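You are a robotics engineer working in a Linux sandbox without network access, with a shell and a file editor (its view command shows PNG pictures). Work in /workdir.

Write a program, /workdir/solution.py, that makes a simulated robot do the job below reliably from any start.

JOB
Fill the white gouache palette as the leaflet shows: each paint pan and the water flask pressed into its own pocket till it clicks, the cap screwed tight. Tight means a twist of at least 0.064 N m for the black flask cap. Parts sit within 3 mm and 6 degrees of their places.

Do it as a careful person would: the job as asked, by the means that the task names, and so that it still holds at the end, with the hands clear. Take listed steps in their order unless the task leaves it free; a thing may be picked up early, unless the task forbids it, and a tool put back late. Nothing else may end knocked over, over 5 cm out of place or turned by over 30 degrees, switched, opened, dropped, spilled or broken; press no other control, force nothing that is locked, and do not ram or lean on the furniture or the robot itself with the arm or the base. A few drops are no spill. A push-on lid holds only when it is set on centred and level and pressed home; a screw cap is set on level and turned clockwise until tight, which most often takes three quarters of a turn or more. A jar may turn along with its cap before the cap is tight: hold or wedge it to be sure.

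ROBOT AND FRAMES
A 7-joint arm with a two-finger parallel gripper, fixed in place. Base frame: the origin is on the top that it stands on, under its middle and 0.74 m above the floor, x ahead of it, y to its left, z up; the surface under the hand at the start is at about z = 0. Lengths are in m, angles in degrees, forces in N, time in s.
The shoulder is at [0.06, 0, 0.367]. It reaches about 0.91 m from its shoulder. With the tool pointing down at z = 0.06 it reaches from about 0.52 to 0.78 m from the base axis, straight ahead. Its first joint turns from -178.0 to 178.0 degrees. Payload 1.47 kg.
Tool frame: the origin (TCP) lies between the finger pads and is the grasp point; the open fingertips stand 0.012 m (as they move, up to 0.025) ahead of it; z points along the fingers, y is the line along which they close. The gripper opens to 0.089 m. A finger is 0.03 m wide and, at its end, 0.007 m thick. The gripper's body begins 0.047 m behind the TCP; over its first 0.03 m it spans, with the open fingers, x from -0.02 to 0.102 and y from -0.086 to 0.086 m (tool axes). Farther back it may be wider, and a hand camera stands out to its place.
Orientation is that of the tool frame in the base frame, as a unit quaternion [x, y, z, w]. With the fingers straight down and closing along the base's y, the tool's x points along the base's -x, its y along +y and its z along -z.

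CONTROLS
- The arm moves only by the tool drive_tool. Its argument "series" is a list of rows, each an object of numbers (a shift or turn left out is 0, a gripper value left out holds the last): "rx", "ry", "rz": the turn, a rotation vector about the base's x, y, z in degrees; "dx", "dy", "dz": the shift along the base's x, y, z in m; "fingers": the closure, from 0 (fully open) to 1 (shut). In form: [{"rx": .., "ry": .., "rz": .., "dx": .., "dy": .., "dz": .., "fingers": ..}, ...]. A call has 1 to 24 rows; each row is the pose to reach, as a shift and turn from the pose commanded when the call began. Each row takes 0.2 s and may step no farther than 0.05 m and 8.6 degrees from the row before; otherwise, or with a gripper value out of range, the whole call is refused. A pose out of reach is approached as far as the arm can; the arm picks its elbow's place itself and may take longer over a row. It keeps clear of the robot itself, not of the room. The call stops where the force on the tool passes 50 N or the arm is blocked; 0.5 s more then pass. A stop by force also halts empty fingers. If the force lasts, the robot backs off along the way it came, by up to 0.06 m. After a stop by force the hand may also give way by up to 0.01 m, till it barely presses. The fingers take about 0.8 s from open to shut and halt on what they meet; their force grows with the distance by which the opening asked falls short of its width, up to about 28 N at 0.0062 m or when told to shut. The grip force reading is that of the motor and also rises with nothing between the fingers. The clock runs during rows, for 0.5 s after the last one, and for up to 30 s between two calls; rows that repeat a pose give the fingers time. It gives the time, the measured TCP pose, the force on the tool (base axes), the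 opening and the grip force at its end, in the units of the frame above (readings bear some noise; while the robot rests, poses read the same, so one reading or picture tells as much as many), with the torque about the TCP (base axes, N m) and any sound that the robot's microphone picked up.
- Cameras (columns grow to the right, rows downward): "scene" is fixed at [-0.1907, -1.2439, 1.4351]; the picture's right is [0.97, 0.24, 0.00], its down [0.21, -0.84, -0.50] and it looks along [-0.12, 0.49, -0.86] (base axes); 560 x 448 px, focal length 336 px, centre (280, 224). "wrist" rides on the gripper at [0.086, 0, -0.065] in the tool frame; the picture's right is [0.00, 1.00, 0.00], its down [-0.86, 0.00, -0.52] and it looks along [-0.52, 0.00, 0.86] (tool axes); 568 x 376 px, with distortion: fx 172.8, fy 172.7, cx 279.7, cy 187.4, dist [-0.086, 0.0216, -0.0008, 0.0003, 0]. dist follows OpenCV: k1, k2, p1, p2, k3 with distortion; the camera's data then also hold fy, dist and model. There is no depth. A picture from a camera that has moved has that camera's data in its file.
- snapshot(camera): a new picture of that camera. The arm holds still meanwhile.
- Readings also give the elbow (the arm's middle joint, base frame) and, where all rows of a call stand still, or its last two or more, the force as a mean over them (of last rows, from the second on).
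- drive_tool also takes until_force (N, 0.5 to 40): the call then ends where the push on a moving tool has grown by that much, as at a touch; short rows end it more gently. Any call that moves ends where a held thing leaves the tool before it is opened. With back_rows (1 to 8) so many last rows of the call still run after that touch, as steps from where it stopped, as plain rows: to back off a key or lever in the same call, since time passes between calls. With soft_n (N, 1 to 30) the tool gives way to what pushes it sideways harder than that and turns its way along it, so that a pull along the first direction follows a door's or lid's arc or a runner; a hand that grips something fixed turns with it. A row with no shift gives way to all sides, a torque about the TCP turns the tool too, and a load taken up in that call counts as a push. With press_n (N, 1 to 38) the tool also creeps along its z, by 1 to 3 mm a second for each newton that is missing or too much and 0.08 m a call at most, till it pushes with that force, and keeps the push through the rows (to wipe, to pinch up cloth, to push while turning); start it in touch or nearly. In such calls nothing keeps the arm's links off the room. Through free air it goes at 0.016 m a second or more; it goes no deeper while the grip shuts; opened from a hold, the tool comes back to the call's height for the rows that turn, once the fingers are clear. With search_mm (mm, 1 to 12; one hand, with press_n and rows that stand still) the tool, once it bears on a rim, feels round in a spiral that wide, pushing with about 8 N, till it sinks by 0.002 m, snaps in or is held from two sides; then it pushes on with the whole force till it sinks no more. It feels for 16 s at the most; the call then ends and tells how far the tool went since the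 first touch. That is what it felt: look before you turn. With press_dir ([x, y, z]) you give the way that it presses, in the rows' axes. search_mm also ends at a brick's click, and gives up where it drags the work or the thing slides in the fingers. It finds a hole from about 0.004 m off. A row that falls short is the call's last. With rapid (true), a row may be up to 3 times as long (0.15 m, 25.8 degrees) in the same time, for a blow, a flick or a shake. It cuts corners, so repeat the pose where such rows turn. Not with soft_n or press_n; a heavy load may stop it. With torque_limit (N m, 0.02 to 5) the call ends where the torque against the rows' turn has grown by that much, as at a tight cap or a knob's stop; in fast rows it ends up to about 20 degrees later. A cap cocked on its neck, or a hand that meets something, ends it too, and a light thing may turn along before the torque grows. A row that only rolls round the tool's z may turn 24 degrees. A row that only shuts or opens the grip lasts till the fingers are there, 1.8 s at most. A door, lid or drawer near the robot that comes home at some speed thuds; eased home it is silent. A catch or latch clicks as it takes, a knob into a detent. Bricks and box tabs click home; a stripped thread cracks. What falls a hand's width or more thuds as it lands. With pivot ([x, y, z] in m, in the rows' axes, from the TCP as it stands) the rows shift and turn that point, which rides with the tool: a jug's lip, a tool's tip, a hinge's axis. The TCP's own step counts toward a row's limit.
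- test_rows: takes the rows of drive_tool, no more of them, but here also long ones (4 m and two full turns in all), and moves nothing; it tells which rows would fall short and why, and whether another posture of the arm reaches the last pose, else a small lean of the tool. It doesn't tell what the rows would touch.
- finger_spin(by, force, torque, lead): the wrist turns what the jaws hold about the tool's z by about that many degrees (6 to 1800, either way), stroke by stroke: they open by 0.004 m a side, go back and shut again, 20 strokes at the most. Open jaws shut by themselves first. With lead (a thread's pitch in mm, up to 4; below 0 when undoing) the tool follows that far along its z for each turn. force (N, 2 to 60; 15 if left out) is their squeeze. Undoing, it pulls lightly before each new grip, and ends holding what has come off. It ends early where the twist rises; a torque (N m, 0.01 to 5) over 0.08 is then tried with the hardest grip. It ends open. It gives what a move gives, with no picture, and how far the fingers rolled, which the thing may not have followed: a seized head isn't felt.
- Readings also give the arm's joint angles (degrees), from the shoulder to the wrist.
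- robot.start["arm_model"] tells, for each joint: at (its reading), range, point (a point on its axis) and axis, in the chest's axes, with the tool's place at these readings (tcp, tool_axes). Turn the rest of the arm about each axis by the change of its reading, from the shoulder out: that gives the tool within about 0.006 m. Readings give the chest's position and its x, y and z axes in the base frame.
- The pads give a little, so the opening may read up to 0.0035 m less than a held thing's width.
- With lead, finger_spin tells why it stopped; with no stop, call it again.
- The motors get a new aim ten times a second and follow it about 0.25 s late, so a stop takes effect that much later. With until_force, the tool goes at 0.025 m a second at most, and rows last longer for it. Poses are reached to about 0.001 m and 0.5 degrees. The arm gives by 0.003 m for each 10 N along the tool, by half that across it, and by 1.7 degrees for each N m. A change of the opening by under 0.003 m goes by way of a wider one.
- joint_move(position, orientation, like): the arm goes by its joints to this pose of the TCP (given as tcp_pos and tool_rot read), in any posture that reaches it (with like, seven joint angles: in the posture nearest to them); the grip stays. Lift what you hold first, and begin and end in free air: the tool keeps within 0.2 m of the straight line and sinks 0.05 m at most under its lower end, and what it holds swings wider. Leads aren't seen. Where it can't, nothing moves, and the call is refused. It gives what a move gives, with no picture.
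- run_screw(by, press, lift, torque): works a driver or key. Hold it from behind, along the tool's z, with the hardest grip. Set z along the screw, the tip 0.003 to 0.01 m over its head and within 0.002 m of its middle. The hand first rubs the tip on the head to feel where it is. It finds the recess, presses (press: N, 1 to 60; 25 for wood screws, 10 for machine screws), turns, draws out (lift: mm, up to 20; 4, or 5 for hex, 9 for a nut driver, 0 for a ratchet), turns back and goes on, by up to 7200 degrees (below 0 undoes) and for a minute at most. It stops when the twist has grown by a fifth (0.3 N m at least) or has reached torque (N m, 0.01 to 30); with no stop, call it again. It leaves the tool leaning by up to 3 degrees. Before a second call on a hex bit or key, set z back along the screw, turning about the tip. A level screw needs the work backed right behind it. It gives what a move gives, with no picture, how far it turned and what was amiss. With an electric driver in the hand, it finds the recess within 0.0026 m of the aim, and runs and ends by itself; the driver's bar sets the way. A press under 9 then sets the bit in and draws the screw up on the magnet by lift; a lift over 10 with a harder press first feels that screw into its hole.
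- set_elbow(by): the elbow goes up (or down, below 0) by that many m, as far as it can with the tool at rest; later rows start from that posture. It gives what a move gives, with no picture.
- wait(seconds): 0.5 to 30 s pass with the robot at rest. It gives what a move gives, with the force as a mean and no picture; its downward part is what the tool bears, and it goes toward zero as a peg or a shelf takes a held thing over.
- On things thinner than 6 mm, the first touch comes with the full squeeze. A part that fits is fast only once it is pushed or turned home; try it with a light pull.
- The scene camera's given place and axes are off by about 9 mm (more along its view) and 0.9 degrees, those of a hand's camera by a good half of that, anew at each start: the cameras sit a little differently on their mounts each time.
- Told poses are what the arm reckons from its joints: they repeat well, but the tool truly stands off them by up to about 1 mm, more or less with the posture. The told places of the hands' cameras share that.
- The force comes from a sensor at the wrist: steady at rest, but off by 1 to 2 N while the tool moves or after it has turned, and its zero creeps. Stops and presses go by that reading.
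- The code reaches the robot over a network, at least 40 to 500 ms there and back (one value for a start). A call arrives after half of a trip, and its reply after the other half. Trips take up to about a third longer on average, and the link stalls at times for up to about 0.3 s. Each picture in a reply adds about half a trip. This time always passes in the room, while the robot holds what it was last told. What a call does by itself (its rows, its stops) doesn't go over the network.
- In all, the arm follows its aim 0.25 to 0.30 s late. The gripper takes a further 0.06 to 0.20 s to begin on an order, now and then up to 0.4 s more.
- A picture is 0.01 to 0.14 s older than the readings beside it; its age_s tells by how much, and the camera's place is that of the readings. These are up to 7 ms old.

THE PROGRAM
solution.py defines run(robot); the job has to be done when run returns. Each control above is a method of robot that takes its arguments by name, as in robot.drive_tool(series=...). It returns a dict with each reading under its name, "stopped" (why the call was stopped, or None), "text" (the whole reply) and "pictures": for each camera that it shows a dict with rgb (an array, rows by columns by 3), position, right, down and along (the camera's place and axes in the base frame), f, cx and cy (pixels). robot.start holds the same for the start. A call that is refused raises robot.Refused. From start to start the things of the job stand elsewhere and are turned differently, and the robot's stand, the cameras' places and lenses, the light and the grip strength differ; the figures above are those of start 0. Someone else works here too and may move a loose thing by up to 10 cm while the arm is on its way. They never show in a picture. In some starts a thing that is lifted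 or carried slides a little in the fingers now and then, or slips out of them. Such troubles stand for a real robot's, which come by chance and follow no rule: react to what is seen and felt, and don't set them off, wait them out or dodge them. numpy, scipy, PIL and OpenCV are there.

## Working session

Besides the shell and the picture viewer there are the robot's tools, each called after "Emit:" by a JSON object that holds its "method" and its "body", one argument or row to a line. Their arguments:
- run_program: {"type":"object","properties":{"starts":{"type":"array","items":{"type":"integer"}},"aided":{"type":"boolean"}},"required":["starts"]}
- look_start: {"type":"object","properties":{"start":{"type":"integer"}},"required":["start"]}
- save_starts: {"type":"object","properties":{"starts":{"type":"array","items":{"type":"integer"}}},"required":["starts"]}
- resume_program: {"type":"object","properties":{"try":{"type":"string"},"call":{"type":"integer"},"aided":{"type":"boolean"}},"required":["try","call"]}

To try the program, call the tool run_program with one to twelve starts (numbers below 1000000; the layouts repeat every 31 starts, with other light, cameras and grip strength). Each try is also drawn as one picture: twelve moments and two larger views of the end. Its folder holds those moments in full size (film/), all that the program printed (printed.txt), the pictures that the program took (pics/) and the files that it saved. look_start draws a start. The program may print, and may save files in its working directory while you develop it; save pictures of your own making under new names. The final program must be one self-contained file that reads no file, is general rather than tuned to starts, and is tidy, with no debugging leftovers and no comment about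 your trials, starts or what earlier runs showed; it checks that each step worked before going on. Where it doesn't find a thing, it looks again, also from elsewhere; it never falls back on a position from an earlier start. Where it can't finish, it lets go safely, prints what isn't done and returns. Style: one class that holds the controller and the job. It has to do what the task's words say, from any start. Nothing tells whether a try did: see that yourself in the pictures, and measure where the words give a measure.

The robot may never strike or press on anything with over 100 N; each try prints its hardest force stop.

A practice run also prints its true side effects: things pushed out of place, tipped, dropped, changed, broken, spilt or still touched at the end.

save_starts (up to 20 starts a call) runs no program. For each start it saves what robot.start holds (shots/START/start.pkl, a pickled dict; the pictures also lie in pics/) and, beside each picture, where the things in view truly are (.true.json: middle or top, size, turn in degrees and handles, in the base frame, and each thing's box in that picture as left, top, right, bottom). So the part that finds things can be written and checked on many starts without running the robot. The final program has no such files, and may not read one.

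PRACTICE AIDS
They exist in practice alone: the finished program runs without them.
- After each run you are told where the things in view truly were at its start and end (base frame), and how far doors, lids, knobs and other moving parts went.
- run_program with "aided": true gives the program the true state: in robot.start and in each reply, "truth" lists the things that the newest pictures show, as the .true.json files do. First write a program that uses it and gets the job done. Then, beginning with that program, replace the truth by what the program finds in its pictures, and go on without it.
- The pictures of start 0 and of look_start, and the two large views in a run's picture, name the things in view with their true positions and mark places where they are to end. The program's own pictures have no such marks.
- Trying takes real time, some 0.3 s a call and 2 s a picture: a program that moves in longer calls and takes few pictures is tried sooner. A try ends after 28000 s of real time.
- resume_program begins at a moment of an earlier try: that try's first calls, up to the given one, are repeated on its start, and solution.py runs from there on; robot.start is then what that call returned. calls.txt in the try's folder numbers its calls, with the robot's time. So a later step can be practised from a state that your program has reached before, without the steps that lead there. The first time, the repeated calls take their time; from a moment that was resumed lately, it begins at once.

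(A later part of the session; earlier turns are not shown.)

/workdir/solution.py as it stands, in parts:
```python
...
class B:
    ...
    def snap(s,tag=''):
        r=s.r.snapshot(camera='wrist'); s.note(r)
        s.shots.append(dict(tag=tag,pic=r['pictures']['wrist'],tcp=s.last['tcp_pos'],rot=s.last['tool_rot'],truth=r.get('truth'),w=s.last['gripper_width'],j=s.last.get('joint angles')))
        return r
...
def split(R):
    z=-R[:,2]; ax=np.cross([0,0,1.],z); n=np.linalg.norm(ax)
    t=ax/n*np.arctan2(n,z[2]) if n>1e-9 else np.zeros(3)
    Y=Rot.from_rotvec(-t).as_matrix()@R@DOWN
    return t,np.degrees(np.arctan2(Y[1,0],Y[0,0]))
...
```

View /workdir/v.png

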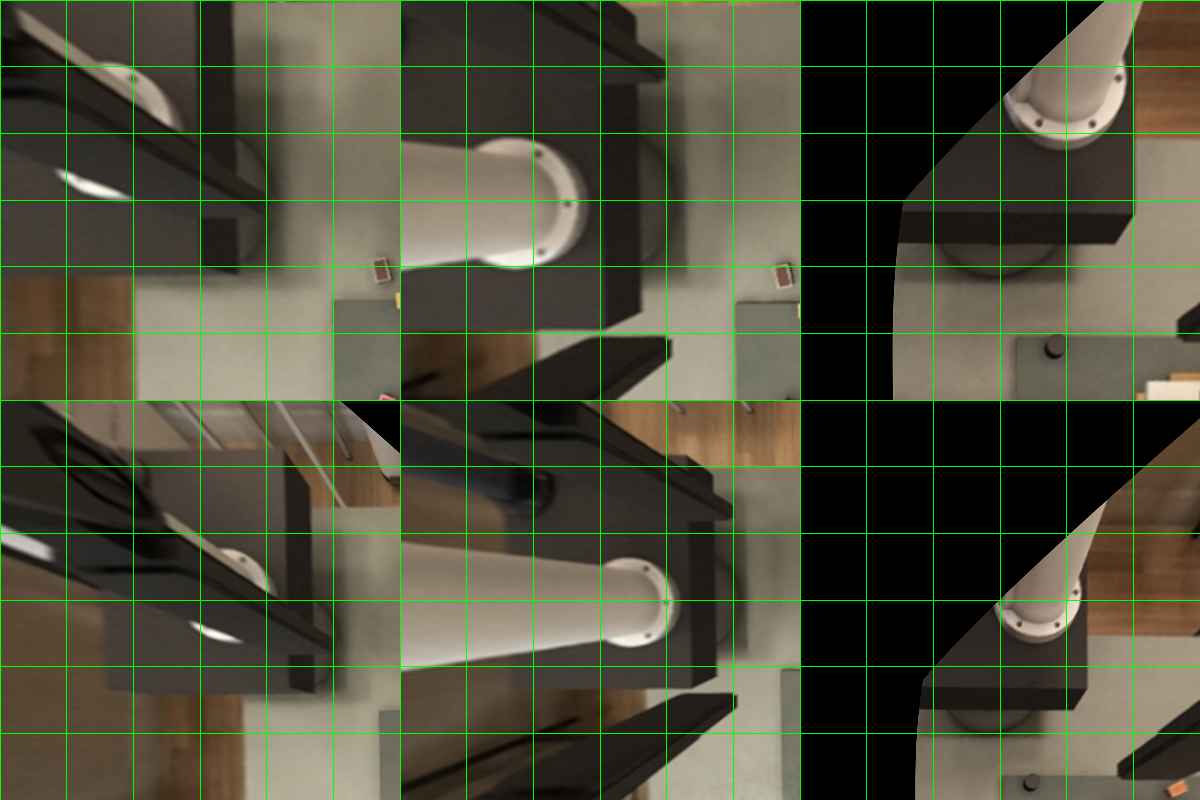

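```bash
mkdir -p /workdir/src; cd /workdir; cat > src/00_head.py <<'E'
"""Fill the gouache palette: six paint pans, the water flask, then the flask's screw cap.

Everything is found with the wrist camera. Poses are 4 x 4 matrices in the base frame. The palette
frame has its origin on the table under the palette's middle, with x towards the flask pocket and y
towards the mixing wells. A part's frame lies in the middle of its bounding box, with z up.
"""
import itertools
from types import SimpleNamespace

import cv2
import numpy as np
from scipy.ndimage import map_coordinates
from scipy.optimize import least_squares
from scipy.spatial.transform import Rotation

# The leaflet's steps. The pans fill the pockets in this order, from the end far from the flask.
PANS = ("yellow", "orange", "red", "blue", "green", "brown")
STEPS = PANS + ("flask", "cap")

# Sizes of the set (half sizes where so named).
HALF = {**dict.fromkeys(PANS, np.array([0.010, 0.016, 0.007])),
        "flask": np.array([0.020, 0.015, 0.026]), "cap": np.array([0.015, 0.015, 0.0075])}
BOARD_HALF, BOARD_TOP = (0.310, 0.125), 0.009
PLATE_HALF, PLATE_TOP = (0.1245, 0.0545), 0.020
CLEATS_HALF, CLEATS_TOP = ((0.088, 0.068), (0.138, 0.039)), 0.016
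PAN_FRAME = SimpleNamespace(at=(-0.0325, -0.022), half=(0.0808, 0.0193), top=0.024)
FLASK_FRAME = SimpleNamespace(at=(0.092, 0.0), half=(0.0244, 0.0194), top=0.030)
POCKETS = {name: SimpleNamespace(at=(-0.100 + 0.027 * i, -0.022), half=(0.0105, 0.0165), top=0.024)
           for i, name in enumerate(PANS)}
POCKETS["flask"] = SimpleNamespace(at=FLASK_FRAME.at, half=(0.0206, 0.0156), top=FLASK_FRAME.top)
LEAFLET_SLOPE = 54.0

# Sizes of the robot.
SHOULDER = np.array([0.06, 0.0, 0.367])
UPPER_ARM, FOREARM, FOREARM_KINK = 0.2977, 0.3512, np.radians(12.75)
WRIST_BACK, WRIST_ASIDE = 0.247, 0.076
FULL_OPENING = 0.0889
UP = np.array([0.0, 0.0, 1.0])


def shift(x=0.0, y=0.0, z=0.0):
    pose = np.eye(4)
    pose[:3, 3] = x, y, z
    return pose


def turn(x=0.0, y=0.0, z=0.0):
    """The pose that turns by a rotation vector given in degrees."""
    pose = np.eye(4)
    pose[:3, :3] = cv2.Rodrigues(np.radians([x, y, z], dtype=float))[0]
    return pose


def placed(pose, position):
    """The pose's orientation at another position."""
    result = pose.copy()
    result[:3, 3] = position
    return result


def apply(pose, points):
    return np.asarray(points, float) @ pose[:3, :3].T + pose[:3, 3]


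def inverse(pose):
    result = np.eye(4)
    result[:3, :3] = pose[:3, :3].T
    result[:3, 3] = -pose[:3, 3] @ pose[:3, :3]
    return result


def rotation_between(start, end):
    """The rotation vector (base axes, degrees) that leads from one orientation to another."""
    return Rotation.from_matrix(end[:3, :3] @ start[:3, :3].T).as_rotvec(degrees=True)


def distance(a, b):
    return float(np.linalg.norm(np.asarray(a) - b))


def unit(vector):
    return vector / max(np.linalg.norm(vector), 1e-9)


def wrap(degrees):
    return (degrees + 180.0) % 360.0 - 180.0


def angle_between(a, b):
    return float(np.degrees(np.arccos(np.clip(unit(a) @ unit(b), -1.0, 1.0))))


def pointing_down(yaw):
    return turn(z=yaw) @ turn(y=180.0)


def lean_and_yaw(tool):
    """Split a tool orientation into turn(*lean) @ pointing_down(yaw)."""
    back = -tool[:3, 2]
    lean = unit(np.array([-back[1], back[0], 0.0])) * angle_between(UP, back)
    upright = turn(*-lean) @ tool
    return lean, float(np.degrees(np.arctan2(-upright[0, 1], upright[1, 1])))


def fingertip_reach(opening):
    """How far the fingertips stand ahead of the TCP; they swing on links 55 mm long."""
    return np.sqrt(0.055 ** 2 - (opening / 2 - 0.009) ** 2) - 0.030


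def block(frame, at, half, top):
    """An obstacle standing on the table, as (pose, half sizes, rounding)."""
    return frame @ shift(at[0], at[1], top / 2), np.array([half[0], half[1], top / 2]), 0.0


E
cat > src/20_arm.py <<'E'
    # ------------------------------------------------------------------ arm

    def command(self, control, **arguments):
        """Call a control and keep its readings."""
        reply = getattr(self.robot, control)(**arguments)
        self.take_readings(reply)
        return reply

    def take_readings(self, reply):
        self.reply = reply
        self.tool = shift(*reply["tcp_pos"])
        self.tool[:3, :3] = Rotation.from_quat(reply["tool_rot"]).as_matrix()
        self.sounds += str(reply.get("heard") or "").replace(",", " ").split()

    def rows(self, path):
        keys = ("dx", "dy", "dz", "rx", "ry", "rz")
        steps = (np.r_[pose[:3, 3] - self.tool[:3, 3], rotation_between(self.tool, pose)] for pose in path)
        return [dict(zip(keys, map(float, step))) for step in steps]

    def drive(self, path, **options):
        """Drive through closely spaced poses. Tells whether that went without a stop."""
        while path:
            rows = self.rows(path[:20])
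            goal, path = path[:20][-1], path[20:]
            reply = self.command("drive_tool", series=rows, **options)
            if reply["stopped"] or distance(goal[:3, 3], self.tool[:3, 3]) > 0.004:
                return False
        return True

    def straight(self, start, goal, step=0.04):
        way, spin = goal[:3, 3] - start[:3, 3], rotation_between(start, goal)
        count = int(max(np.linalg.norm(way) / step, np.linalg.norm(spin) / 7.0)) + 1
        return [placed(turn(*spin * share) @ start, start[:3, 3] + way * share)
                for share in np.arange(1, count + 1) / count]

    def slide(self, goal, step=0.04, **options):
        return self.drive(self.straight(self.tool, goal, step), **options)

    def swing(self, start, goal, extra_yaw):
        """Poses on an arc round the shoulder, with the hand turning by extra_yaw beyond the short way."""
        ends = []
        for pose in (start, goal):
            x, y, z = pose[:3, 3] - SHOULDER
            lean, yaw = lean_and_yaw(pose)
            ends.append(np.r_[np.hypot(x, y), np.arctan2(y, x), z, yaw, lean])
        change = ends[1] - ends[0]
        change[3] = wrap(change[3]) + extra_yaw
        length = np.linalg.norm([change[0], change[1] * max(ends[0][0], ends[1][0]), change[2]])
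        count = int(max(length / 0.04, (abs(change[3]) + np.linalg.norm(change[4:])) / 7.5)) + 1
        path = []
        for share in np.arange(1, count + 1) / count:
            radius, bearing, z, yaw, *lean = ends[0] + change * share
            position = SHOULDER + [radius * np.cos(bearing), radius * np.sin(bearing), z]
            path.append(placed(turn(*lean) @ pointing_down(yaw), position))
        return path

    def posture(self, tool):
        """The arm's posture for a tool pose, with the elbow up."""
        axis = tool[:3, 2]
        outward = unit((tool[:3, 3] - SHOULDER) * [1, 1, 0])
        aside = unit(outward - axis * (outward @ axis))
        for _ in range(3):
            wrist = tool[:3, 3] - WRIST_BACK * axis - WRIST_ASIDE * aside
            way = wrist - SHOULDER
            stretch = np.linalg.norm(way)
            cosine = (stretch ** 2 + FOREARM ** 2 - UPPER_ARM ** 2) / (2 * stretch * FOREARM)
            pitch = np.arcsin(way[2] / stretch) - np.arccos(min(cosine, 1.0)) - FOREARM_KINK
            forearm = unit(way * [1, 1, 0]) * np.cos(pitch) + UP * np.sin(pitch)
            aside = unit(forearm - axis * (forearm @ axis))
            aside = aside if aside @ outward + aside[2] > 0 else -aside
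        roll = np.degrees(np.arctan2(-aside @ tool[:3, 1], aside @ tool[:3, 0]))
        bend = np.degrees(np.arctan2(forearm @ aside, forearm @ axis))
        return SimpleNamespace(wrist=wrist, stretch=stretch, roll=roll, bend=bend)

    def strain(self, tool):
        """A cost that is zero for an easy posture and passes one near the arm's limits."""
        arm = self.posture(tool)
        return (max(0.0, (arm.stretch - 0.615) / 0.025) ** 3 + max(0.0, (0.20 - arm.stretch) / 0.06) ** 2
                + max(0.0, (abs(arm.roll) - 140.0) / 35.0) ** 2 + max(0.0, (25.0 - arm.bend) / 30.0))

    def hand_spheres(self, opening):
        """The hand as rows of x, y, z and radius in the tool frame."""
        tip, pad = fingertip_reach(opening), opening / 2
        finger = [(x, pad + y, tip - back, 0.0) for x in np.linspace(-0.015, 0.015, 5)
                  for back, thick in ((0, 0.007), (0.006, 0.007), (0.013, 0.007), (0.02, 0.011), (0.035, 0.011))
                  for y in (0.0, thick)]
        for x in (-0.006, 0.006):
            finger += [(x, pad + 0.014, tip - 0.046, 0.012), (x, pad + 0.026, tip - 0.061, 0.017),
                       (x, pad / 2 + 0.032, tip / 2 - 0.076, 0.018), (x, 0.035, -0.09, 0.025)]
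        finger += [(0.0, 0.02, -0.068, 0.025), (0.084, 0.012, -0.068, 0.024), (0.055, 0.0, -0.09, 0.025)]
        finger += [(0.0, 0.0, -back, 0.052) for back in (0.115, 0.16, 0.205, WRIST_BACK)]
        return np.vstack([finger, np.array(finger) * [1, -1, 1, 1]])

    def obstacles(self, skip=None):
        """All that the hand has to keep clear of, but for the part named, as stacked rounded boxes."""
        boxes = [(shift(z=-0.5), np.array([3.0, 3.0, 0.5]), 0.0),
                 block(np.eye(4), (0.0, 0.045), (0.14, 0.185), 0.11)] + self.clutter
        if self.palette is not None:
            boxes += [block(self.palette, (0, 0), BOARD_HALF, BOARD_TOP),
                      block(self.palette, (0, 0), PLATE_HALF, PLATE_TOP)]
            boxes += [block(self.palette, (0, 0), half, CLEATS_TOP) for half in CLEATS_HALF]
            boxes += [block(self.palette, wall.at, wall.half, wall.top) for wall in (PAN_FRAME, FLASK_FRAME)]
            boxes.append((self.leaflet @ turn(x=LEAFLET_SLOPE) @ shift(y=0.165, z=-0.1),
                          np.array([0.215, 0.165, 0.1]), 0.0))
        for name, part in self.parts.items():
            if name != skip and part.fitted:
                boxes.append((part.pose, HALF[name], 0.0))
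            elif name != skip:
                boxes.append((part.pose, np.zeros(3), float(np.linalg.norm(HALF[name]))))
        poses, halves, roundings = map(np.array, zip(*boxes))
        return poses[:, :3, :3], poses[:, None, :3, 3], halves[:, None], roundings[:, None]

    def clearance(self, tool, spheres, obstacles):
        """The smallest gap between spheres that ride on the tool and the obstacles."""
        axes, middles, halves, roundings = obstacles
        beyond = np.abs((apply(tool, spheres[:, :3]) - middles) @ axes) - halves
        gaps = np.linalg.norm(np.maximum(beyond, 0.0), axis=2) + np.minimum(beyond.max(axis=2), 0.0)
        return float((gaps - roundings - spheres[:, 3]).min())

    def moving_spheres(self):
        """The hand as it is now, with the part that it holds."""
        spheres = self.hand_spheres(self.reply["gripper_width"])
        if self.held:
            outline = np.array(list(itertools.product((-1, 0, 1), repeat=3))) * HALF[self.held.name]
            spheres = np.vstack([spheres, np.c_[apply(self.held.grip, outline), np.zeros(27)]])
        return spheres

    def in_reach(self, path):
        sample = path[::-1][::len(path) // 24 + 1][::-1]
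        try:
            return "fall short" not in self.robot.test_rows(series=self.rows(sample))["text"]
        except self.robot.Refused:
            return False

    def route(self, goal, then=()):
        """The lowest clear path (up, across, down) to goal from where the poses in `then` can be reached."""
        spheres, obstacles = self.moving_spheres(), self.obstacles()
        roll = self.reply["joint angles"][6]

        def widest_roll(extra_yaw):
            poses = [self.tool] + self.swing(self.tool, goal, extra_yaw)[::-3][::-1]
            rolls = np.unwrap([roll] + [self.posture(pose).roll for pose in poses], period=360.0)
            return np.abs(rolls[len(rolls) // 2:]).max() + 0.01 * abs(extra_yaw)

        lowest = max(self.tool[2, 3], goal[2, 3])
        for extra_yaw in sorted((0.0, -360.0, 360.0), key=widest_roll)[:2]:
            for height in lowest + np.array([0.0, 0.015, 0.03, 0.05, 0.08, 0.12, 0.17, 0.23]):
                above = [placed(pose, [*pose[:2, 3], height]) for pose in (self.tool, goal)]
                across = self.swing(*above, extra_yaw)
                checks = [mid for a, b in zip(above[:1] + across, across) for mid in self.straight(a, b, 0.015)]
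                if any(self.clearance(pose, spheres, obstacles) < 0.010 for pose in checks):
                    continue
                path = self.straight(self.tool, above[0]) + across + self.straight(above[1], goal)
                if self.in_reach(path + list(then)):
                    return path
                if height > lowest + 0.1 or not self.in_reach(self.straight(self.tool, above[0]) + across[:3]):
                    break
        return None

    def travel(self, goals):
        """Go to the first of the (pose, poses to follow) that there is a route to, and return its index."""
        for index, (goal, then) in enumerate(itertools.islice(goals, 12)):
            path = self.route(goal, then)
            if path:
                self.require(self.drive(path), "the arm was stopped on its way")
                return index
        raise RuntimeError("there is no clear way for the arm")

    def set_opening(self, opening):
        self.command("drive_tool", series=[{"fingers": float(np.clip(1 - opening / FULL_OPENING, 0, 1))}])

E
cat > src/30_cam.py <<'E'
    # ------------------------------------------------------------------ camera

    def told_camera(self, picture):
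        camera = shift(*picture["position"])
        axes = np.array([picture["right"], picture["down"], picture["along"]]).T
        camera[:3, :3] = Rotation.from_matrix(axes).as_matrix()
        return camera

    def as_view(self, picture):
        camera = self.told_camera(picture)
        return SimpleNamespace(rgb=picture["rgb"].astype(np.float32), told=camera, dist=picture["dist"],
                               focal=np.array([picture["f"], picture["fy"]]), tool=self.tool,
                               centre=np.array([picture["cx"], picture["cy"]]))

    def shoot(self):
        return self.as_view(self.robot.snapshot(camera="wrist")["pictures"]["wrist"])

    def eye(self, view):
        """Where the camera stood."""
        return (view.told @ self.mount_error)[:3, 3]

    def project(self, view, points, mount_error=None):
        """Pixel positions of points; those behind or far beside the camera land outside the picture."""
        camera = view.told @ (self.mount_error if mount_error is None else mount_error)
        local = apply(inverse(camera), points)
        x, y = np.moveaxis(np.clip(local[..., :2] / np.maximum(local[..., 2:], 1e-6), -3.0, 3.0), -1, 0)
        k1, k2, p1, p2, k3 = view.dist
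        r2 = x * x + y * y
        gain = 1 + r2 * (k1 + r2 * (k2 + r2 * k3))
        bent = (x * gain + 2 * p1 * x * y + p2 * (r2 + 2 * x * x), y * gain + 2 * p2 * x * y + p1 * (r2 + 2 * y * y))
        return np.stack(bent, axis=-1) * view.focal + view.centre

    def in_sight(self, view, pixels, margin=2.0):
        """Which pixels lie in the picture and above the fingers."""
        fingers = self.project(view, apply(view.tool, [0.016, 0.0, 0.026]))[1] - 4.0
        x, y = pixels[..., 0], pixels[..., 1]
        return (x > margin) & (x < view.rgb.shape[1] - 1 - margin) & (y > margin) & (y < fingers - margin)

    def top_view(self, view, frame, half, cell):
        """The picture laid out on a frame's xy plane (columns along x, rows along y), and where it is valid."""
        x, y = (np.arange(-round(h / cell), round(h / cell) + 1) * cell for h in half)
        pixels = self.project(view, apply(frame, np.stack([*np.meshgrid(x, y), np.zeros((len(y), len(x)))], -1)))
        image = cv2.remap(view.rgb, pixels.astype(np.float32), None, cv2.INTER_LINEAR, borderMode=cv2.BORDER_REPLICATE)
        return image, self.in_sight(view, pixels)

    def look_at(self, target, height, cost=lambda tool, eye: 0.0):
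        """Take a picture of a point from about that height above it, with the hand pointing down."""
        spheres, obstacles = self.moving_spheres(), self.obstacles()
        options = []
        for yaw, ahead, aside, rise in itertools.product(range(0, 360, 15), (0.1, 0.4), (-0.8, -0.4, 0, 0.4, 0.8),
                                                         (1.0, 1.3)):
            tool = pointing_down(yaw)
            eye = target + apply(tool, [ahead, aside, -1.0]) * height * rise
            tool = placed(tool, eye - apply(tool, self.mount[:3, 3]))
            effort = distance(tool[:3, 3], self.tool[:3, 3]) + angle_between(tool[:3, 0], self.tool[:3, 0]) / 400
            options.append((cost(tool, eye) + effort + 2 * aside ** 4 + 2 * (rise - 1), tool))
        options.sort(key=lambda option: option[0])
        easy = []
        for value, tool in options:
            if len(easy) > 40:
                break
            if self.clearance(tool, spheres, obstacles) > 0.012 and self.strain(tool) < 1.0:
                easy.append((value + self.strain(tool) + abs(self.posture(tool).roll - self.reply["joint angles"][6]) / 800, tool))
        easy.sort(key=lambda option: option[0])
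        self.travel((tool, ()) for _, tool in easy)
        return self.shoot()

E
cat > src/40_palette.py <<'E'
    # ------------------------------------------------------------------ palette

    def palette_pattern(self, cell):
        """The palette's brightness as seen from above, with a strip of the board round it."""
        x, y = np.meshgrid(*(np.arange(-round(h / cell), round(h / cell) + 1) * cell for h in (0.15, 0.08)))
        layers = [((0, 0), half, 0.6) for half in CLEATS_HALF] + [((0, 0), PLATE_HALF, 1.0)]
        layers += [(wall.at, np.add(wall.half, 0.001), 0.2) for wall in (PAN_FRAME, FLASK_FRAME)]
        layers += [(pocket.at, np.subtract(pocket.half, 0.001), 0.9) for pocket in POCKETS.values()]
        pattern = np.full(x.shape, 0.4)
        for at, half, brightness in layers:
            cover = (np.clip((half[0] - abs(x - at[0])) / cell + 0.5, 0, 1)
                     * np.clip((half[1] - abs(y - at[1])) / cell + 0.5, 0, 1))
            pattern += cover * (brightness - pattern)
        return cv2.GaussianBlur(pattern.astype(np.float32), (0, 0), 0.7)

    def match_palette(self, view, around, reach, yaws, cell):
        """The palette pose within reach of a frame that best explains a picture, and its correlation."""
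        image, valid = self.top_view(view, around @ shift(z=0.022), (reach + 0.17,) * 2, cell)
        grey = image.mean(axis=2)
        grey[~valid] = np.median(grey[valid]) if valid.any() else 0.0
        pattern, middle = self.palette_pattern(cell), (len(grey) - 1) / 2
        best = (-1.0, around)
        for yaw in yaws:
            turned = cv2.warpAffine(grey, cv2.getRotationMatrix2D((middle, middle), float(yaw), 1.0), grey.shape,
                                    borderMode=cv2.BORDER_REPLICATE)
            _, score, _, corner = cv2.minMaxLoc(cv2.matchTemplate(turned, pattern, cv2.TM_CCOEFF_NORMED))
            if score > best[0]:
                offset = (np.add(corner, (np.array(pattern.shape[::-1]) - 1) / 2) - middle) * cell
                best = (score, around @ turn(z=yaw) @ shift(*offset))
        return best

    def palette_edges(self, eye):
        """Points on the palette's bright-to-dark outlines as seen from eye (palette frame).

        Returns the points, the directions along the outlines and the directions to their bright sides.
        """
        outlines = [(pocket, -1, 0.4) for name, pocket in POCKETS.items() if name not in self.seated]
        outlines += [(PAN_FRAME, 1, 0.9), (FLASK_FRAME, 1, 0.8)]
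        outlines += [(SimpleNamespace(at=(0, 0), half=PLATE_HALF, top=PLATE_TOP), -1, 0.9)]
        edges = []
        for (outline, facing, span), axis, side in itertools.product(outlines, (0, 1), (-1, 1)):
            along, bright = np.eye(3)[1 - axis], np.eye(3)[axis] * side * facing
            middle = np.r_[outline.at, 0.0] + np.eye(3)[axis] * side * outline.half[axis]
            wall_is_seen = (eye - middle) @ bright > 0
            if outline.top == PLATE_TOP and not wall_is_seen:
                continue
            middle[2] = PLATE_TOP if wall_is_seen else outline.top
            length = outline.half[1 - axis] * span
            edges += [(middle + along * step, along, bright)
                      for step in np.linspace(-length, length, int(length / 0.004) + 2)]
        return np.moveaxis(np.array(edges), 1, 0)

    def measure_edges(self, view, palette, reach):
        """Palette points, with the pixels where their outlines show and the normals of these."""
        points, along, bright = self.palette_edges(apply(inverse(palette), self.eye(view)))
        pixels, ahead, aside = (self.project(view, apply(palette, points + 0.001 * way))
                                for way in (0.0, along, bright))
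        normals = (ahead - pixels)[:, ::-1] * [-1, 1]
        normals /= np.linalg.norm(normals, axis=1, keepdims=True) + 1e-9
        normals *= np.sign(((aside - pixels) * normals).sum(axis=1, keepdims=True))
        steps = np.arange(-reach - 0.75, reach + 0.76, 0.25)
        probes = pixels[:, None] + normals[:, None] * steps[:, None]
        profiles = map_coordinates(view.rgb.mean(axis=2), [probes[..., 1], probes[..., 0]], mode="nearest")
        slopes = profiles[:, 4:] - profiles[:, :-4]
        peak = slopes[:, 1:-1].argmax(axis=1) + 1
        before, top, after = (slopes[np.arange(len(peak)), peak + step] for step in (-1, 0, 1))
        offsets = steps[peak + 2] + 0.125 * (before - after) / np.minimum(before - 2 * top + after, -1e-6)
        good = self.in_sight(view, pixels, reach) & (top > 15.0) & (np.abs(offsets) < reach)
        return points[good], (pixels + normals * offsets[:, None])[good], normals[good]

    def fit_palette(self, views, guesses, calibrate):
        """Fit the palette's pose, and with calibrate the camera's mount too, to outlines in the pictures.

        Tells whether enough outline points agree; only then is the result kept.
        """
        def unpack(x):
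            palette = guesses[0] @ shift(*x[:2] / 1000) @ turn(z=x[2])
            return palette, self.mount_error @ shift(*x[4:7] / 1000) @ turn(*x[7:]) if calibrate else self.mount_error

        def misfit(x):
            palette, error = unpack(x)
            return np.concatenate([((self.project(view, apply(palette, points), error) - pixels) * normals).sum(axis=1)
                                   + x[3] for view, (points, pixels, normals) in zip(views, edges)] + [0.3 * x])

        edges = [self.measure_edges(view, guess, 3.0) for view, guess in zip(views, guesses)]
        solution = least_squares(misfit, np.zeros(10 if calibrate else 4), loss="soft_l1", f_scale=1.0).x
        solution = least_squares(misfit, solution, loss="cauchy", f_scale=0.4).x
        agreeing = np.abs(misfit(solution)) < 0.7
        self.note("palette fit", solution.round(2), agreeing.sum(), agreeing.mean().round(2))
        if agreeing.sum() < 30 * len(views) or agreeing.mean() < 0.55:
            return False
        self.palette, self.mount_error = unpack(solution)
        return True

    def find_palette(self):
        """Look down from high up, from one place after another, until the palette shows."""
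        self.require(self.slide(placed(self.tool, [*self.tool[:2, 3], 0.38])), "the arm cannot rise")
        for bearing in (None, 0, -45, 45, -20, 20, -70, 70):
            if bearing is not None:
                self.travel([(shift(*SHOULDER * [1, 1, 0]) @ turn(z=bearing) @ shift(0.36, 0, 0.38)
                              @ pointing_down(yaw), ()) for yaw in (90, 270)])
            view = self.shoot()
            _, palette = self.match_palette(view, shift(*view.told[:2, 3]), 0.6, range(0, 360, 5), 0.005)
            score, palette = self.match_palette(view, palette, 0.02, np.r_[-5:6, 175:186], 0.002)
            self.note("palette match", round(score, 2), palette[:2, 3].round(3), palette[:2, 0].round(2))
            if score > 0.8:
                self.palette = palette
                self.leaflet = palette @ shift(y=0.15)
                if self.calibrate():
                    return
        raise RuntimeError("the palette was not found")

    def calibrate(self):
        """Look at the palette from all round, to learn both its pose and how the camera sits on the hand."""
        views, guesses = [], []
        first = 120.0 if self.reply["joint angles"][6] > 0 else -120.0
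        for roll in np.linspace(first, -first, 4):
            view = self.look_at(apply(self.palette, [0.0, -0.01, PLATE_TOP]), 0.18,
                                lambda tool, eye: abs(wrap(self.posture(tool).roll - roll)) / 60)
            score, guess = self.match_palette(view, self.palette, 0.03, np.arange(-3, 3.1, 0.5), 0.0015)
            self.note("palette match", round(score, 2))
            if score > 0.6:
                views.append(view)
                guesses.append(guess)
        self.views += views
        return (len(views) > 2 and self.fit_palette(views, guesses, True)
                and self.fit_palette(views, [self.palette] * len(views), True))

E
cat > src/10_class.py <<'E'
class PaletteFiller:
    """Finds the palette and its loose parts, and fits the parts in the leaflet's order."""

    def __init__(self, robot):
        self.robot = robot
        self.sounds = []
        self.take_readings(robot.start)
        self.mount = inverse(self.tool) @ self.told_camera(robot.start["pictures"]["wrist"])
        self.mount_error = np.eye(4)
        self.palette = None
        self.leaflet = None
        self.clutter = []
        self.views = []
        self.parts = {}
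        self.seated = []
        self.held = None

    def require(self, condition, complaint):
        if not condition:
            raise RuntimeError(complaint)

    def note(self, *words):
        print(f"[{self.reply['t']:.0f}]", *words)

E
cat > dev/collect.py <<'E'
import pickle,time
class Dev(PaletteFiller):
    shots=None
    def shoot(self):
        r=self.robot.snapshot(camera='wrist')
        for t in r.get('truth') or []: self.truth[t['name']]=t
        self.shots.append(dict(tag=self.tag,pic=r['pictures']['wrist'],tool=self.tool,truth=r.get('truth'),w=self.reply['gripper_width'],j=self.reply['joint angles']))
        return self.as_view(r['pictures']['wrist'])
NAMES={n:n+' paint pan' for n in PANS}; NAMES.update(flask='water flask',cap='black flask cap')
def run(robot):
    j=Dev(robot); j.shots=[]; j.truth={}; j.tag='palette'
    try:
        j.find_palette()
        t=j.truth['white gouache palette']; print('palette err',(j.palette[:2,3]-t['centre'][:2]).round(4),round(wrap(np.degrees(np.arctan2(j.palette[1,0],j.palette[0,0]))-t['yaw']),2),'mount',j.mount_error[:3,3].round(4))
        j.tag='survey'
        for u,v in ((0,-0.13),(-0.27,-0.13),(-0.27,0.06),(0,0.06),(0.27,0.06),(0.27,-0.13)):
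            try: j.look_at(apply(j.palette,[u,v,0.01]),0.26)
            except RuntimeError as e: print('FAIL survey',u,v,e)
        for n,m in NAMES.items():
            if m in j.truth: j.parts[n]=SimpleNamespace(pose=shift(*j.truth[m]['centre']),fitted=False)
        todo=set(j.parts)
        while todo:
            n=min(todo,key=lambda n: distance(j.parts[n].pose[:3,3],j.tool[:3,3])); todo.remove(n)
            j.tag=n; c=np.array(j.truth[NAMES[n]]['centre'])
            try:
                v=j.look_at(c,0.135); e0=j.eye(v)
                j.look_at(c,0.135,lambda tool,eye: max(0,40-angle_between(eye-c,e0-c))/10)
            except RuntimeError as e: print('FAIL',n,e)
        print('cpu',time.process_time(),'n',len(j.parts))
    finally:
        pickle.dump(dict(shots=j.shots,palette=j.palette,err=j.mount_error,truth=j.truth,mount=j.mount),open('shots.pkl','wb'))
E
cat src/*.py dev/collect.py > solution.py; python3 -c "
import solution as s, pickle, numpy as np, types
st=pickle.load(open('shots/0/start.pkl','rb'))
import time
for k in range(31):
    st=pickle.load(open(f'shots/{k}/start.pkl','rb'))
    j=s.PaletteFiller(types.SimpleNamespace(start=st)); a=j.posture(j.tool)
    v=j.as_view(st['pictures']['wrist']); t=time.time()
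    sc,p=j.match_palette(v,s.shift(*v.told[:2,3]),0.6,range(0,360,5),0.005); sc2,p=j.match_palette(v,p,0.02,np.r_[-5:6,175:186],0.002)
    print(k,round(a.roll),round(a.bend),st['joint angles'][5:],round(sc,2),round(sc2,2),p[:2,3].round(3),round(np.degrees(np.arctan2(p[1,0],p[0,0]))),round(time.time()-t,1))
"
```

```text
0 130 65 [65.3, 128.5] 0.92 0.93 [ 0.332 -0.462] -89 0.2
1 -116 51 [50.6, -117.8] 0.84 0.87 [0.257 0.326] 0 0.2
2 168 53 [73.2, 131.6] 0.91 0.92 [ 0.525 -0.062] -45 0.2
3 -139 57 [56.8, -136.9] 0.58 0.52 [0.397 0.722] -91 0.2
4 135 54 [53.7, 133.4] 0.54 0.44 [ 0.342 -0.254] -48 0.2
5 162 64 [82.9, 125.0] 0.93 0.93 [ 0.519 -0.062] -45 0.2
6 177 66 [87.7, -141.2] 0.88 0.92 [ 0.449 -0.324] -179 0.2
7 131 60 [60.2, 129.8] 0.63 0.57 [ 0.341 -0.253] 127 0.2
8 154 58 [58.0, 152.6] 0.95 0.96 [ 0.449 -0.125] -45 0.2
9 -164 58 [68.2, -135.0] 0.87 0.89 [ 0.518 -0.055] -45 0.2
10 150 63 [64.8, 137.6] 0.73 0.72 [0.467 0.005] -135 0.2
11 -162 54 [61.1, -138.3] 0.87 0.88 [ 0.519 -0.053] -45 0.2
12 -139 64 [64.3, -138.8] 0.88 0.91 [0.33  0.235] -90 0.2
13 144 58 [57.5, 142.2] 0.86 0.86 [ 0.481 -0.018] -45 0.2
14 -111 56 [56.1, -110.1] 0.67 0.63 [0.164 0.867] 47 0.2
15 -144 51 [50.8, -144.3] 0.63 0.43 [ 0.432 -0.239] -45 0.2
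16 176 51 [66.4, -149.4] 0.84 0.88 [0.403 0.272] 1 0.2
17 127 58 [57.8, 125.4] 0.59 0.49 [ 0.212 -0.475] -49 0.2
18 87 54 [54.2, 86.9] 0.58 0.61 [ 0.009 -0.849] 136 0.2
19 -161 53 [61.2, -134.8] 0.76 0.79 [ 0.379 -0.28 ] -179 0.2
20 -111 57 [56.7, -111.7] 0.81 0.82 [0.331 0.332] -90 0.2
21 119 66 [66.0, 118.7] 0.57 0.49 [ 0.245 -0.598] -57 0.2
22 151 62 [62.2, 149.7] 0.92 0.92 [ 0.329 -0.061] -90 0.2
23 156 61 [62.0, 148.8] 0.95 0.94 [0.475 0.075] -136 0.2
24 -139 51 [51.1, -138.0] 0.57 0.43 [ 0.411 -0.204] -45 0.2
25 165 61 [83.6, 125.5] 0.78 0.79 [ 0.276 -0.314] -90 0.2
26 -150 60 [61.6, -138.4] 0.67 0.68 [ 0.48  -0.097] -46 0.2
27 -173 64 [74.1, -144.2] 0.89 0.87 [ 0.557 -0.155] -45 0.2
28 -162 61 [69.8, -135.3] 0.91 0.92 [ 0.489 -0.091] -46 0.2
29 -136 52 [52.0, -137.0] 0.52 0.42 [0.396 0.538] -89 0.2
30 140 63 [63.5, 138.9] 0.9 0.9 [ 0.386 -0.277] 180 0.2
```

Emit:
{"method": "run_program", "body": {
  "starts": [1,14,22,24],
  "aided": true
}}

```text
start 1: the program ran to its end; ended at 73 s after 85 calls; force stops 0; side effects: none; picture: runs/009_start1/film.png
truly, at the start (base frame, m): yellow paint pan middle [0.086, 0.314, 0.016], turned -109.0 degrees; orange paint pan middle [0.625, 0.256, 0.007], turned -53.0 degrees; red paint pan middle [0.263, 0.469, 0.007], turned 76.0 degrees; blue paint pan middle [0.16, 0.201, 0.015], turned -32.0 degrees; green paint pan middle [0.619, 0.394, 0.007], turned 115.0 degrees; brown paint pan middle [0.102, 0.407, 0.016], turned -114.0 degrees; water flask middle [0.534, 0.279, 0.035], turned 151.0 degrees; black flask cap middle [0.33, 0.465, 0.013], turned -87.0 degrees; white gouache palette middle [0.26, 0.33, 0.02], turned 0.0 degrees; gouache work board middle [0.26, 0.33, 0.008],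 turned 0.0 degrees; gouache set leaflet middle [0.26, 0.592, 0.133], turned 0.0 degrees
truly, at the end (base frame, m): yellow paint pan middle [0.086, 0.314, 0.016], turned -109.0 degrees; orange paint pan middle [0.625, 0.256, 0.007], turned -53.0 degrees; red paint pan middle [0.263, 0.469, 0.007], turned 76.0 degrees; blue paint pan middle [0.16, 0.201, 0.015], turned -32.0 degrees; green paint pan middle [0.619, 0.394, 0.007], turned 115.0 degrees; brown paint pan middle [0.102, 0.407, 0.016], turned -114.0 degrees; water flask middle [0.534, 0.279, 0.035], turned 151.0 degrees; black flask cap middle [0.33, 0.465, 0.013], turned -87.0 degrees; white gouache palette middle [0.26, 0.33, 0.02], turned 0.0 degrees; gouache work board middle [0.26, 0.33, 0.008], turned 0.0 degrees; gouache set leaflet middle [0.26, 0.592, 0.133], turned 0.0 degrees
[1] palette match 0.92 [0.257 0.326] [1. 0.]
[5] palette match 0.74
[8] palette match 0.88
[13] palette match 0.74
[16] palette match 0.73
[16] palette fit [ 1.01  3.78  3.68 -0.17  0.25 -0.53  4.37 -0.16  1.32 -2.76] 726 0.99
[16] palette fit [-0.08  0.02  0.29 -0.16 -0.31 -0.08  0.02 -0.02  0.13 -0.24] 751 0.99
palette err [-0.0016 -0.0004] 3.46 mount [-0.0001 -0.0006  0.0044]
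cpu 2.859692 n 8

start 14: the program ran to its end; ended at 120 s after 133 calls; force stops 0; side effects: none; picture: runs/009_start14/film.png
truly, at the start (base frame, m): yellow paint pan middle [0.319, 0.422, 0.016], turned -96.0 degrees; orange paint pan middle [0.534, 0.473, 0.01], turned 121.0 degrees; red paint pan middle [0.269, 0.193, 0.012], turned 18.0 degrees; blue paint pan middle [0.26, 0.343, 0.016], turned 50.0 degrees; green paint pan middle [0.73, 0.232, 0.016], turned -167.0 degrees; brown paint pan middle [0.417, 0.188, 0.007], turned -69.0 degrees; water flask middle [0.511, 0.164, 0.02], turned -80.0 degrees; black flask cap middle [0.65, 0.443, 0.017], turned 10.0 degrees; teal t-shirt middle [0.046, 0.478, 0.036], its own corners (two of the hem, then the upper outer ends) [[0.028, 0.469, 0.025], [0.049, 0.463, 0.005], [0.065, 0.538, 0.005], [0.07, 0.373, 0.012]], the middle of its top edge [0.108, 0.474, 0.005], 19% lying open; sample basket middle [0.05, 0.47, 0.03], turned 0.0 degrees; gouache set leaflet middle [0.514, 0.596, 0.133], turned 1.0 degrees; white gouache palette middle [0.56, 0.33, 0.02], turned 0.0 degrees; gouache work board middle [0.56, 0.33, 0.008], turned 0.0 degrees
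truly, at the end (base frame, m): yellow paint pan middle [0.319, 0.422, 0.016], turned -96.0 degrees; orange paint pan middle [0.534, 0.473, 0.01], turned 121.0 degrees; blue paint pan middle [0.26, 0.343, 0.016], turned 50.0 degrees; green paint pan middle [0.73, 0.232, 0.016], turned -167.0 degrees; brown paint pan middle [0.417, 0.188, 0.007], turned -69.0 degrees; water flask middle [0.511, 0.164, 0.02], turned -80.0 degrees; black flask cap middle [0.65, 0.443, 0.017], turned 10.0 degrees; white gouache palette middle [0.56, 0.33, 0.02], turned 0.0 degrees; gouache work board middle [0.56, 0.33, 0.008], turned 0.0 degrees; gouache set leaflet middle [0.514, 0.596, 0.133], turned 1.0 degrees
[1] palette match 0.45 [0.392 0.047] [-0. -1.]
[14] palette match 0.53 [-0.082 -0.047] [-0.95 -0.31]
[26] palette match 0.52 [-0.063  0.083] [ 0.78 -0.63]
[31] palette match 0.93 [0.56  0.331] [1. 0.]
[36] palette match 0.85
[40] palette match 0.7
[44] palette match 0.83
[49] palette match 0.74
[49] palette fit [ 2.28 -0.5   0.49 -0.14 -2.36  1.37 -3.65  0.24  0.54  0.02] 772 0.99
[49] palette fit [ 0.07  0.05  0.06 -0.14 -0.17  0.12 -0.08  0.04  0.06 -0.03] 793 0.99
palette err [ 0.0005 -0.0007] 0.05 mount [-0.0025  0.0015 -0.0037]
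cpu 3.74932575 n 8

start 22: the program ran to its end; ended at 83 s after 80 calls; force stops 0; side effects: none; picture: runs/009_start22/film.png
truly, at the start (base frame, m): yellow paint pan middle [0.253, 0.257, 0.014], turned 148.0 degrees; orange paint pan middle [0.215, -0.161, 0.016], turned -122.0 degrees; red paint pan middle [0.416, 0.261, 0.012], turned -120.0 degrees; blue paint pan middle [0.442, -0.018, 0.016], turned -132.0 degrees; green paint pan middle [0.224, -0.408, 0.007], turned -10.0 degrees; brown paint pan middle [0.354, 0.248, 0.016], turned 125.0 degrees; water flask middle [0.469, -0.343, 0.032], turned 18.0 degrees; black flask cap middle [0.176, -0.377, 0.008], turned 149.0 degrees; gouache set leaflet middle [0.582, -0.056, 0.133], turned -92.0 degrees; white gouache palette middle [0.33, -0.06, 0.02], turned -90.0 degrees; gouache work board middle [0.33, -0.06, 0.008], turned -90.0 degrees
truly, at the end (base frame, m): yellow paint pan middle [0.253, 0.257, 0.014], turned 148.0 degrees; orange paint pan middle [0.215, -0.161, 0.016], turned -122.0 degrees; red paint pan middle [0.416, 0.261, 0.012], turned -120.0 degrees; blue paint pan middle [0.442, -0.018, 0.016], turned -132.0 degrees; green paint pan middle [0.224, -0.408, 0.007], turned -10.0 degrees; brown paint pan middle [0.354, 0.248, 0.016], turned 125.0 degrees; water flask middle [0.469, -0.343, 0.032], turned 18.0 degrees; black flask cap middle [0.176, -0.377, 0.008], turned 149.0 degrees; sample basket middle [0.47, 0.45, 0.03], turned -90.0 degrees; teal t-shirt middle [0.477, 0.454, 0.036], its own corners (two of the hem, then the upper outer ends) [[0.469, 0.472, 0.025], [0.463, 0.452, 0.005], [0.538, 0.435, 0.005], [0.373, 0.43, 0.012]], the middle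 of its top edge [0.474, 0.392, 0.005], 19% lying open; white gouache palette middle [0.33, -0.06, 0.02], turned -90.0 degrees; gouache work board middle [0.33, -0.06, 0.008], turned -90.0 degrees; gouache set leaflet middle [0.582, -0.056, 0.133], turned -92.0 degrees
[1] palette match 0.92 [ 0.328 -0.062] [-0. -1.]
[6] palette match 0.73
[10] palette match 0.8
[14] palette match 0.8
[18] palette match 0.7
[18] palette fit [ 0.37 -1.41 -0.58 -0.41  0.85 -3.69  3.57 -0.37  0.23  0.15] 656 0.98
[18] palette fit [ 0.04  0.07 -0.07 -0.42  0.1  -0.29  0.03 -0.07 -0.04  0.04] 736 0.99
palette err [-0.0004  0.0001] -0.15 mount [ 0.0009 -0.004   0.0036]
cpu 2.82941253 n 8

start 24: the program ran to its end; ended at 113 s after 81 calls; force stops 0; side effects: none; picture: runs/009_start24/film.png
truly, at the start (base frame, m): yellow paint pan middle [0.458, 0.177, 0.016], turned -52.0 degrees; orange paint pan middle [0.83, -0.152, 0.007], turned 134.0 degrees; red paint pan middle [0.333, 0.141, 0.011], turned 110.0 degrees; blue paint pan middle [0.457, 0.121, 0.016], turned -30.0 degrees; green paint pan middle [0.613, -0.346, 0.007], turned -129.0 degrees; brown paint pan middle [0.451, -0.139, 0.016], turned 174.0 degrees; water flask middle [0.648, -0.032, 0.035], turned -9.0 degrees; black flask cap middle [0.687, -0.365, 0.017], turned 179.0 degrees; teal t-shirt middle [0.3, 0.376, 0.036], its own corners (two of the hem, then the upper outer ends) [[0.281, 0.383, 0.025], [0.291, 0.364, 0.005], [0.356, 0.405, 0.005], [0.242, 0.285, 0.012]], the middle of its top edge [0.341, 0.329, 0.005], 19% lying open; sample basket middle [0.297, 0.368, 0.03], turned -45.0 degrees; gouache set leaflet middle [0.722, 0.111, 0.133], turned -48.0 degrees
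truly, at the end (base frame, m): yellow paint pan middle [0.458, 0.177, 0.016], turned -52.0 degrees; orange paint pan middle [0.83, -0.152, 0.007], turned 134.0 degrees; blue paint pan middle [0.457, 0.121, 0.016], turned -30.0 degrees; green paint pan middle [0.613, -0.346, 0.007], turned -129.0 degrees; brown paint pan middle [0.451, -0.139, 0.016], turned 174.0 degrees; water flask middle [0.648, -0.032, 0.035], turned -9.0 degrees; black flask cap middle [0.687, -0.365, 0.017], turned 179.0 degrees; white gouache palette middle [0.559, -0.092, 0.02], turned -45.0 degrees; gouache work board middle [0.559, -0.092, 0.008], turned -45.0 degrees; gouache set leaflet middle [0.722, 0.111, 0.133], turned -48.0 degrees; checked neckerchief middle [1.033, -0.337, 0.021], its own corners [[1.04, -0.384, 0.001], [0.927, -0.374, 0.004], [0.97, -0.312, 0.025], [1.186, -0.309, 0.001]], 26% lying open
[2] palette match 0.86 [ 0.555 -0.102] [ 0.69 -0.72]
[9] palette match 0.79
[14] palette match 0.91
[18] palette match 0.72
[23] palette match 0.87
[23] palette fit [ 4.42 -2.56  0.29 -0.27 -0.7   4.37  6.53  0.54  0.58 -0.5 ] 824 0.99
[23] palette fit [ 0.03 -0.03 -0.04 -0.27 -0.08  0.13  0.05  0.04  0.02  0.03] 837 0.99
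palette err [-0.0002 -0.    ] 0.25 mount [-0.0008  0.0045  0.0066]
cpu 2.93870283 n 8
```

```bash
cd /workdir; python3 - <<'E'
import re
p='src/40_palette.py'; s=open(p).read()
s=s.replace('''            return palette, self.mount_error @ shift(*x[4:7] / 1000) @ turn(*x[7:]) if calibrate else self.mount_error
''','''            return palette, shift(*x[4:7] / 1000) @ turn(*x[7:]) if calibrate else self.mount_error
''')
s=s.replace('''+ x[3] for view, (points, pixels, normals) in zip(views, edges)] + [0.3 * x])
''','''+ x[3] for view, (points, pixels, normals) in zip(views, edges)]
                                  + [np.repeat(x * stiffness[:len(x)], 25)])

        stiffness = np.array([0.01, 0.01, 0.01, 0.1, 0.08, 0.08, 0.08, 0.6, 0.6, 0.6])
''')
s=s.replace('''        agreeing = np.abs(misfit(solution)) < 0.7
''','''        agreeing = np.abs(misfit(solution)[:-25 * len(solution)]) < 0.7
''')
s=s.replace('''        for roll in np.linspace(first, -first, 4):
            view = self.look_at(apply(self.palette, [0.0, -0.01, PLATE_TOP]), 0.18,
                                lambda tool, eye: abs(wrap(self.posture(tool).roll - roll)) / 60)
''','''        middle = apply(self.palette, [0.0, -0.01, PLATE_TOP])
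        for roll, side in zip(np.linspace(first, -first, 4), (1, -1, 1, -1)):
            view = self.look_at(middle, 0.18, lambda tool, eye: abs(wrap(self.posture(tool).roll - roll)) / 60
                                + 10 * abs((eye - middle) @ tool[:3, 1] - 0.07 * side))
''')
open(p,'w').write(s)
p='src/30_cam.py'; s=open(p).read()
s=s.replace('''        return SimpleNamespace(rgb=picture["rgb"].astype(np.float32), told=camera, dist=picture["dist"],
                               focal=np.array([picture["f"], picture["fy"]]), tool=self.tool,
                               centre=np.array([picture["cx"], picture["cy"]]))
''','''        view = SimpleNamespace(rgb=picture["rgb"].astype(np.float32), told=camera, tool=self.tool,
                               focal=np.array([picture["f"], picture.get("fy", picture["f"])]),
                               centre=np.array([picture["cx"], picture["cy"]]), dist=picture.get("dist", np.zeros(5)))
        fingertips = self.project(view, apply(self.tool, [0.016, 0.0, 0.026]))[1]
        view.last_row = fingertips - 4.0 if on_hand else len(view.rgb) - 1
        return view
''').replace("def as_view(self, picture):","def as_view(self, picture, on_hand=True):")
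s=s.replace('''        fingers = self.project(view, apply(view.tool, [0.016, 0.0, 0.026]))[1] - 4.0
''','').replace("(y < fingers - margin)","(y < view.last_row - margin)")
open(p,'w').write(s)
E
cat src/*.py dev/collect.py > solution.py; python3 -c "
import solution as s, pickle, numpy as np, types,json
for k in range(31):
    st=pickle.load(open(f'shots/{k}/start.pkl','rb'))
    j=s.PaletteFiller(types.SimpleNamespace(start=st))
    v=j.as_view(st['pictures']['scene'],False)
    sc,p=j.match_palette(v,s.shift(0.4,0),0.55,range(0,360,5),0.005)
    T=[t['centre'] for c in ('scene','wrist') for t in json.load(open(f'shots/{k}/pics/000_{c}.true.json'))['things'] if 'palette' in t['name']]
    print(k,round(sc,2),p[:2,3].round(3),round(np.degrees(np.arctan2(p[1,0],p[0,0]))),T[:1])
"
```

```text
0 0.89 [ 0.32  -0.455] -90 [[0.33, -0.46, 0.02]]
1 0.83 [0.235 0.315] 0 [[0.26, 0.33, 0.02]]
2 0.91 [ 0.531 -0.067] -45 [[0.523, -0.057, 0.02]]
3 0.93 [ 0.453 -0.117] -45 [[0.488, -0.092, 0.02]]
4 0.82 [ 0.52  -0.099] -45 [[0.523, -0.127, 0.02]]
5 0.92 [ 0.517 -0.011] -45 [[0.523, -0.057, 0.02]]
6 0.86 [ 0.44 -0.37] 180 []
7 0.94 [ 0.545 -0.124] -45 [[0.559, -0.092, 0.02]]
8 0.91 [ 0.457 -0.092] -45 [[0.453, -0.127, 0.02]]
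9 0.92 [ 0.548 -0.071] -45 [[0.523, -0.057, 0.02]]
10 0.91 [ 0.481 -0.025] -135 [[0.474, 0.007, 0.02]]
11 0.88 [ 0.566 -0.011] -45 [[0.523, -0.057, 0.02]]
12 0.85 [0.325 0.23 ] -90 [[0.33, 0.24, 0.02]]
13 0.89 [0.411 0.025] -45 [[0.488, -0.021, 0.02]]
14 0.85 [0.565 0.335] 0 [[0.56, 0.33, 0.02]]
15 0.93 [ 0.57  -0.148] -45 []
16 0.92 [0.41  0.305] 0 [[0.41, 0.28, 0.02]]
17 0.92 [0.478 0.021] -45 [[0.488, -0.021, 0.02]]
18 0.94 [ 0.36  -0.345] 180 [[0.34, -0.33, 0.02]]
19 0.91 [ 0.395 -0.275] 180 []
20 0.84 [0.295 0.365] -90 [[0.33, 0.34, 0.02]]
21 0.93 [ 0.563 -0.071] -45 []
22 0.92 [ 0.33  -0.025] -90 [[0.33, -0.06, 0.02]]
23 0.91 [0.488 0.138] -135 [[0.474, 0.078, 0.02]]
24 0.91 [ 0.545 -0.039] -45 []
25 0.89 [ 0.265 -0.265] -90 [[0.28, -0.31, 0.02]]
26 0.89 [ 0.506 -0.078] -45 [[0.488, -0.092, 0.02]]
27 0.85 [ 0.517 -0.187] -45 [[0.559, -0.163, 0.02]]
28 0.93 [ 0.499 -0.078] -45 [[0.488, -0.092, 0.02]]
29 0.91 [0.457 0.212] -135 [[0.474, 0.219, 0.02]]
30 0.89 [ 0.375 -0.27 ] 180 [[0.39, -0.28, 0.02]]
```

```bash
cd /workdir; python3 - <<'E'
p='src/40_palette.py'; s=open(p).read()
a=s.index('    def find_palette'); b=s.index('    def calibrate')
s=s[:a]+'''    def find_palette(self):
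        """Look from high up where the scene camera suggests the palette, then all round, until it shows."""
        scene = self.as_view(self.robot.start["pictures"]["scene"], on_hand=False)
        places = [self.match_palette(scene, shift(x=0.4), 0.55, range(0, 360, 5), 0.005)[1][:3, 3]]
        places += [apply(turn(z=bearing), [0.5, 0.0, 0.0]) for bearing in (0, -30, 30, -60, 60)]
        self.require(self.slide(placed(self.tool, [*self.tool[:2, 3], 0.35])), "the arm cannot rise")
        for place in places:
            view = self.look_at(place, 0.41)
            _, palette = self.match_palette(view, shift(*place), 0.4, range(0, 360, 5), 0.005)
            score, palette = self.match_palette(view, palette, 0.02, np.r_[-5:6, 175:186], 0.002)
            self.note("palette match", round(score, 2), palette[:2, 3].round(3), palette[:2, 0].round(2))
            if score > 0.7:
                self.palette, self.leaflet = palette, palette @ shift(y=0.15)
                self.views = [view]
                if self.calibrate():
                    return
        raise RuntimeError("the palette was not found")

'''+s[b:]
open(p,'w').write(s)
E
cat src/*.py dev/collect.py > solution.py
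```

```text
(no output)
```

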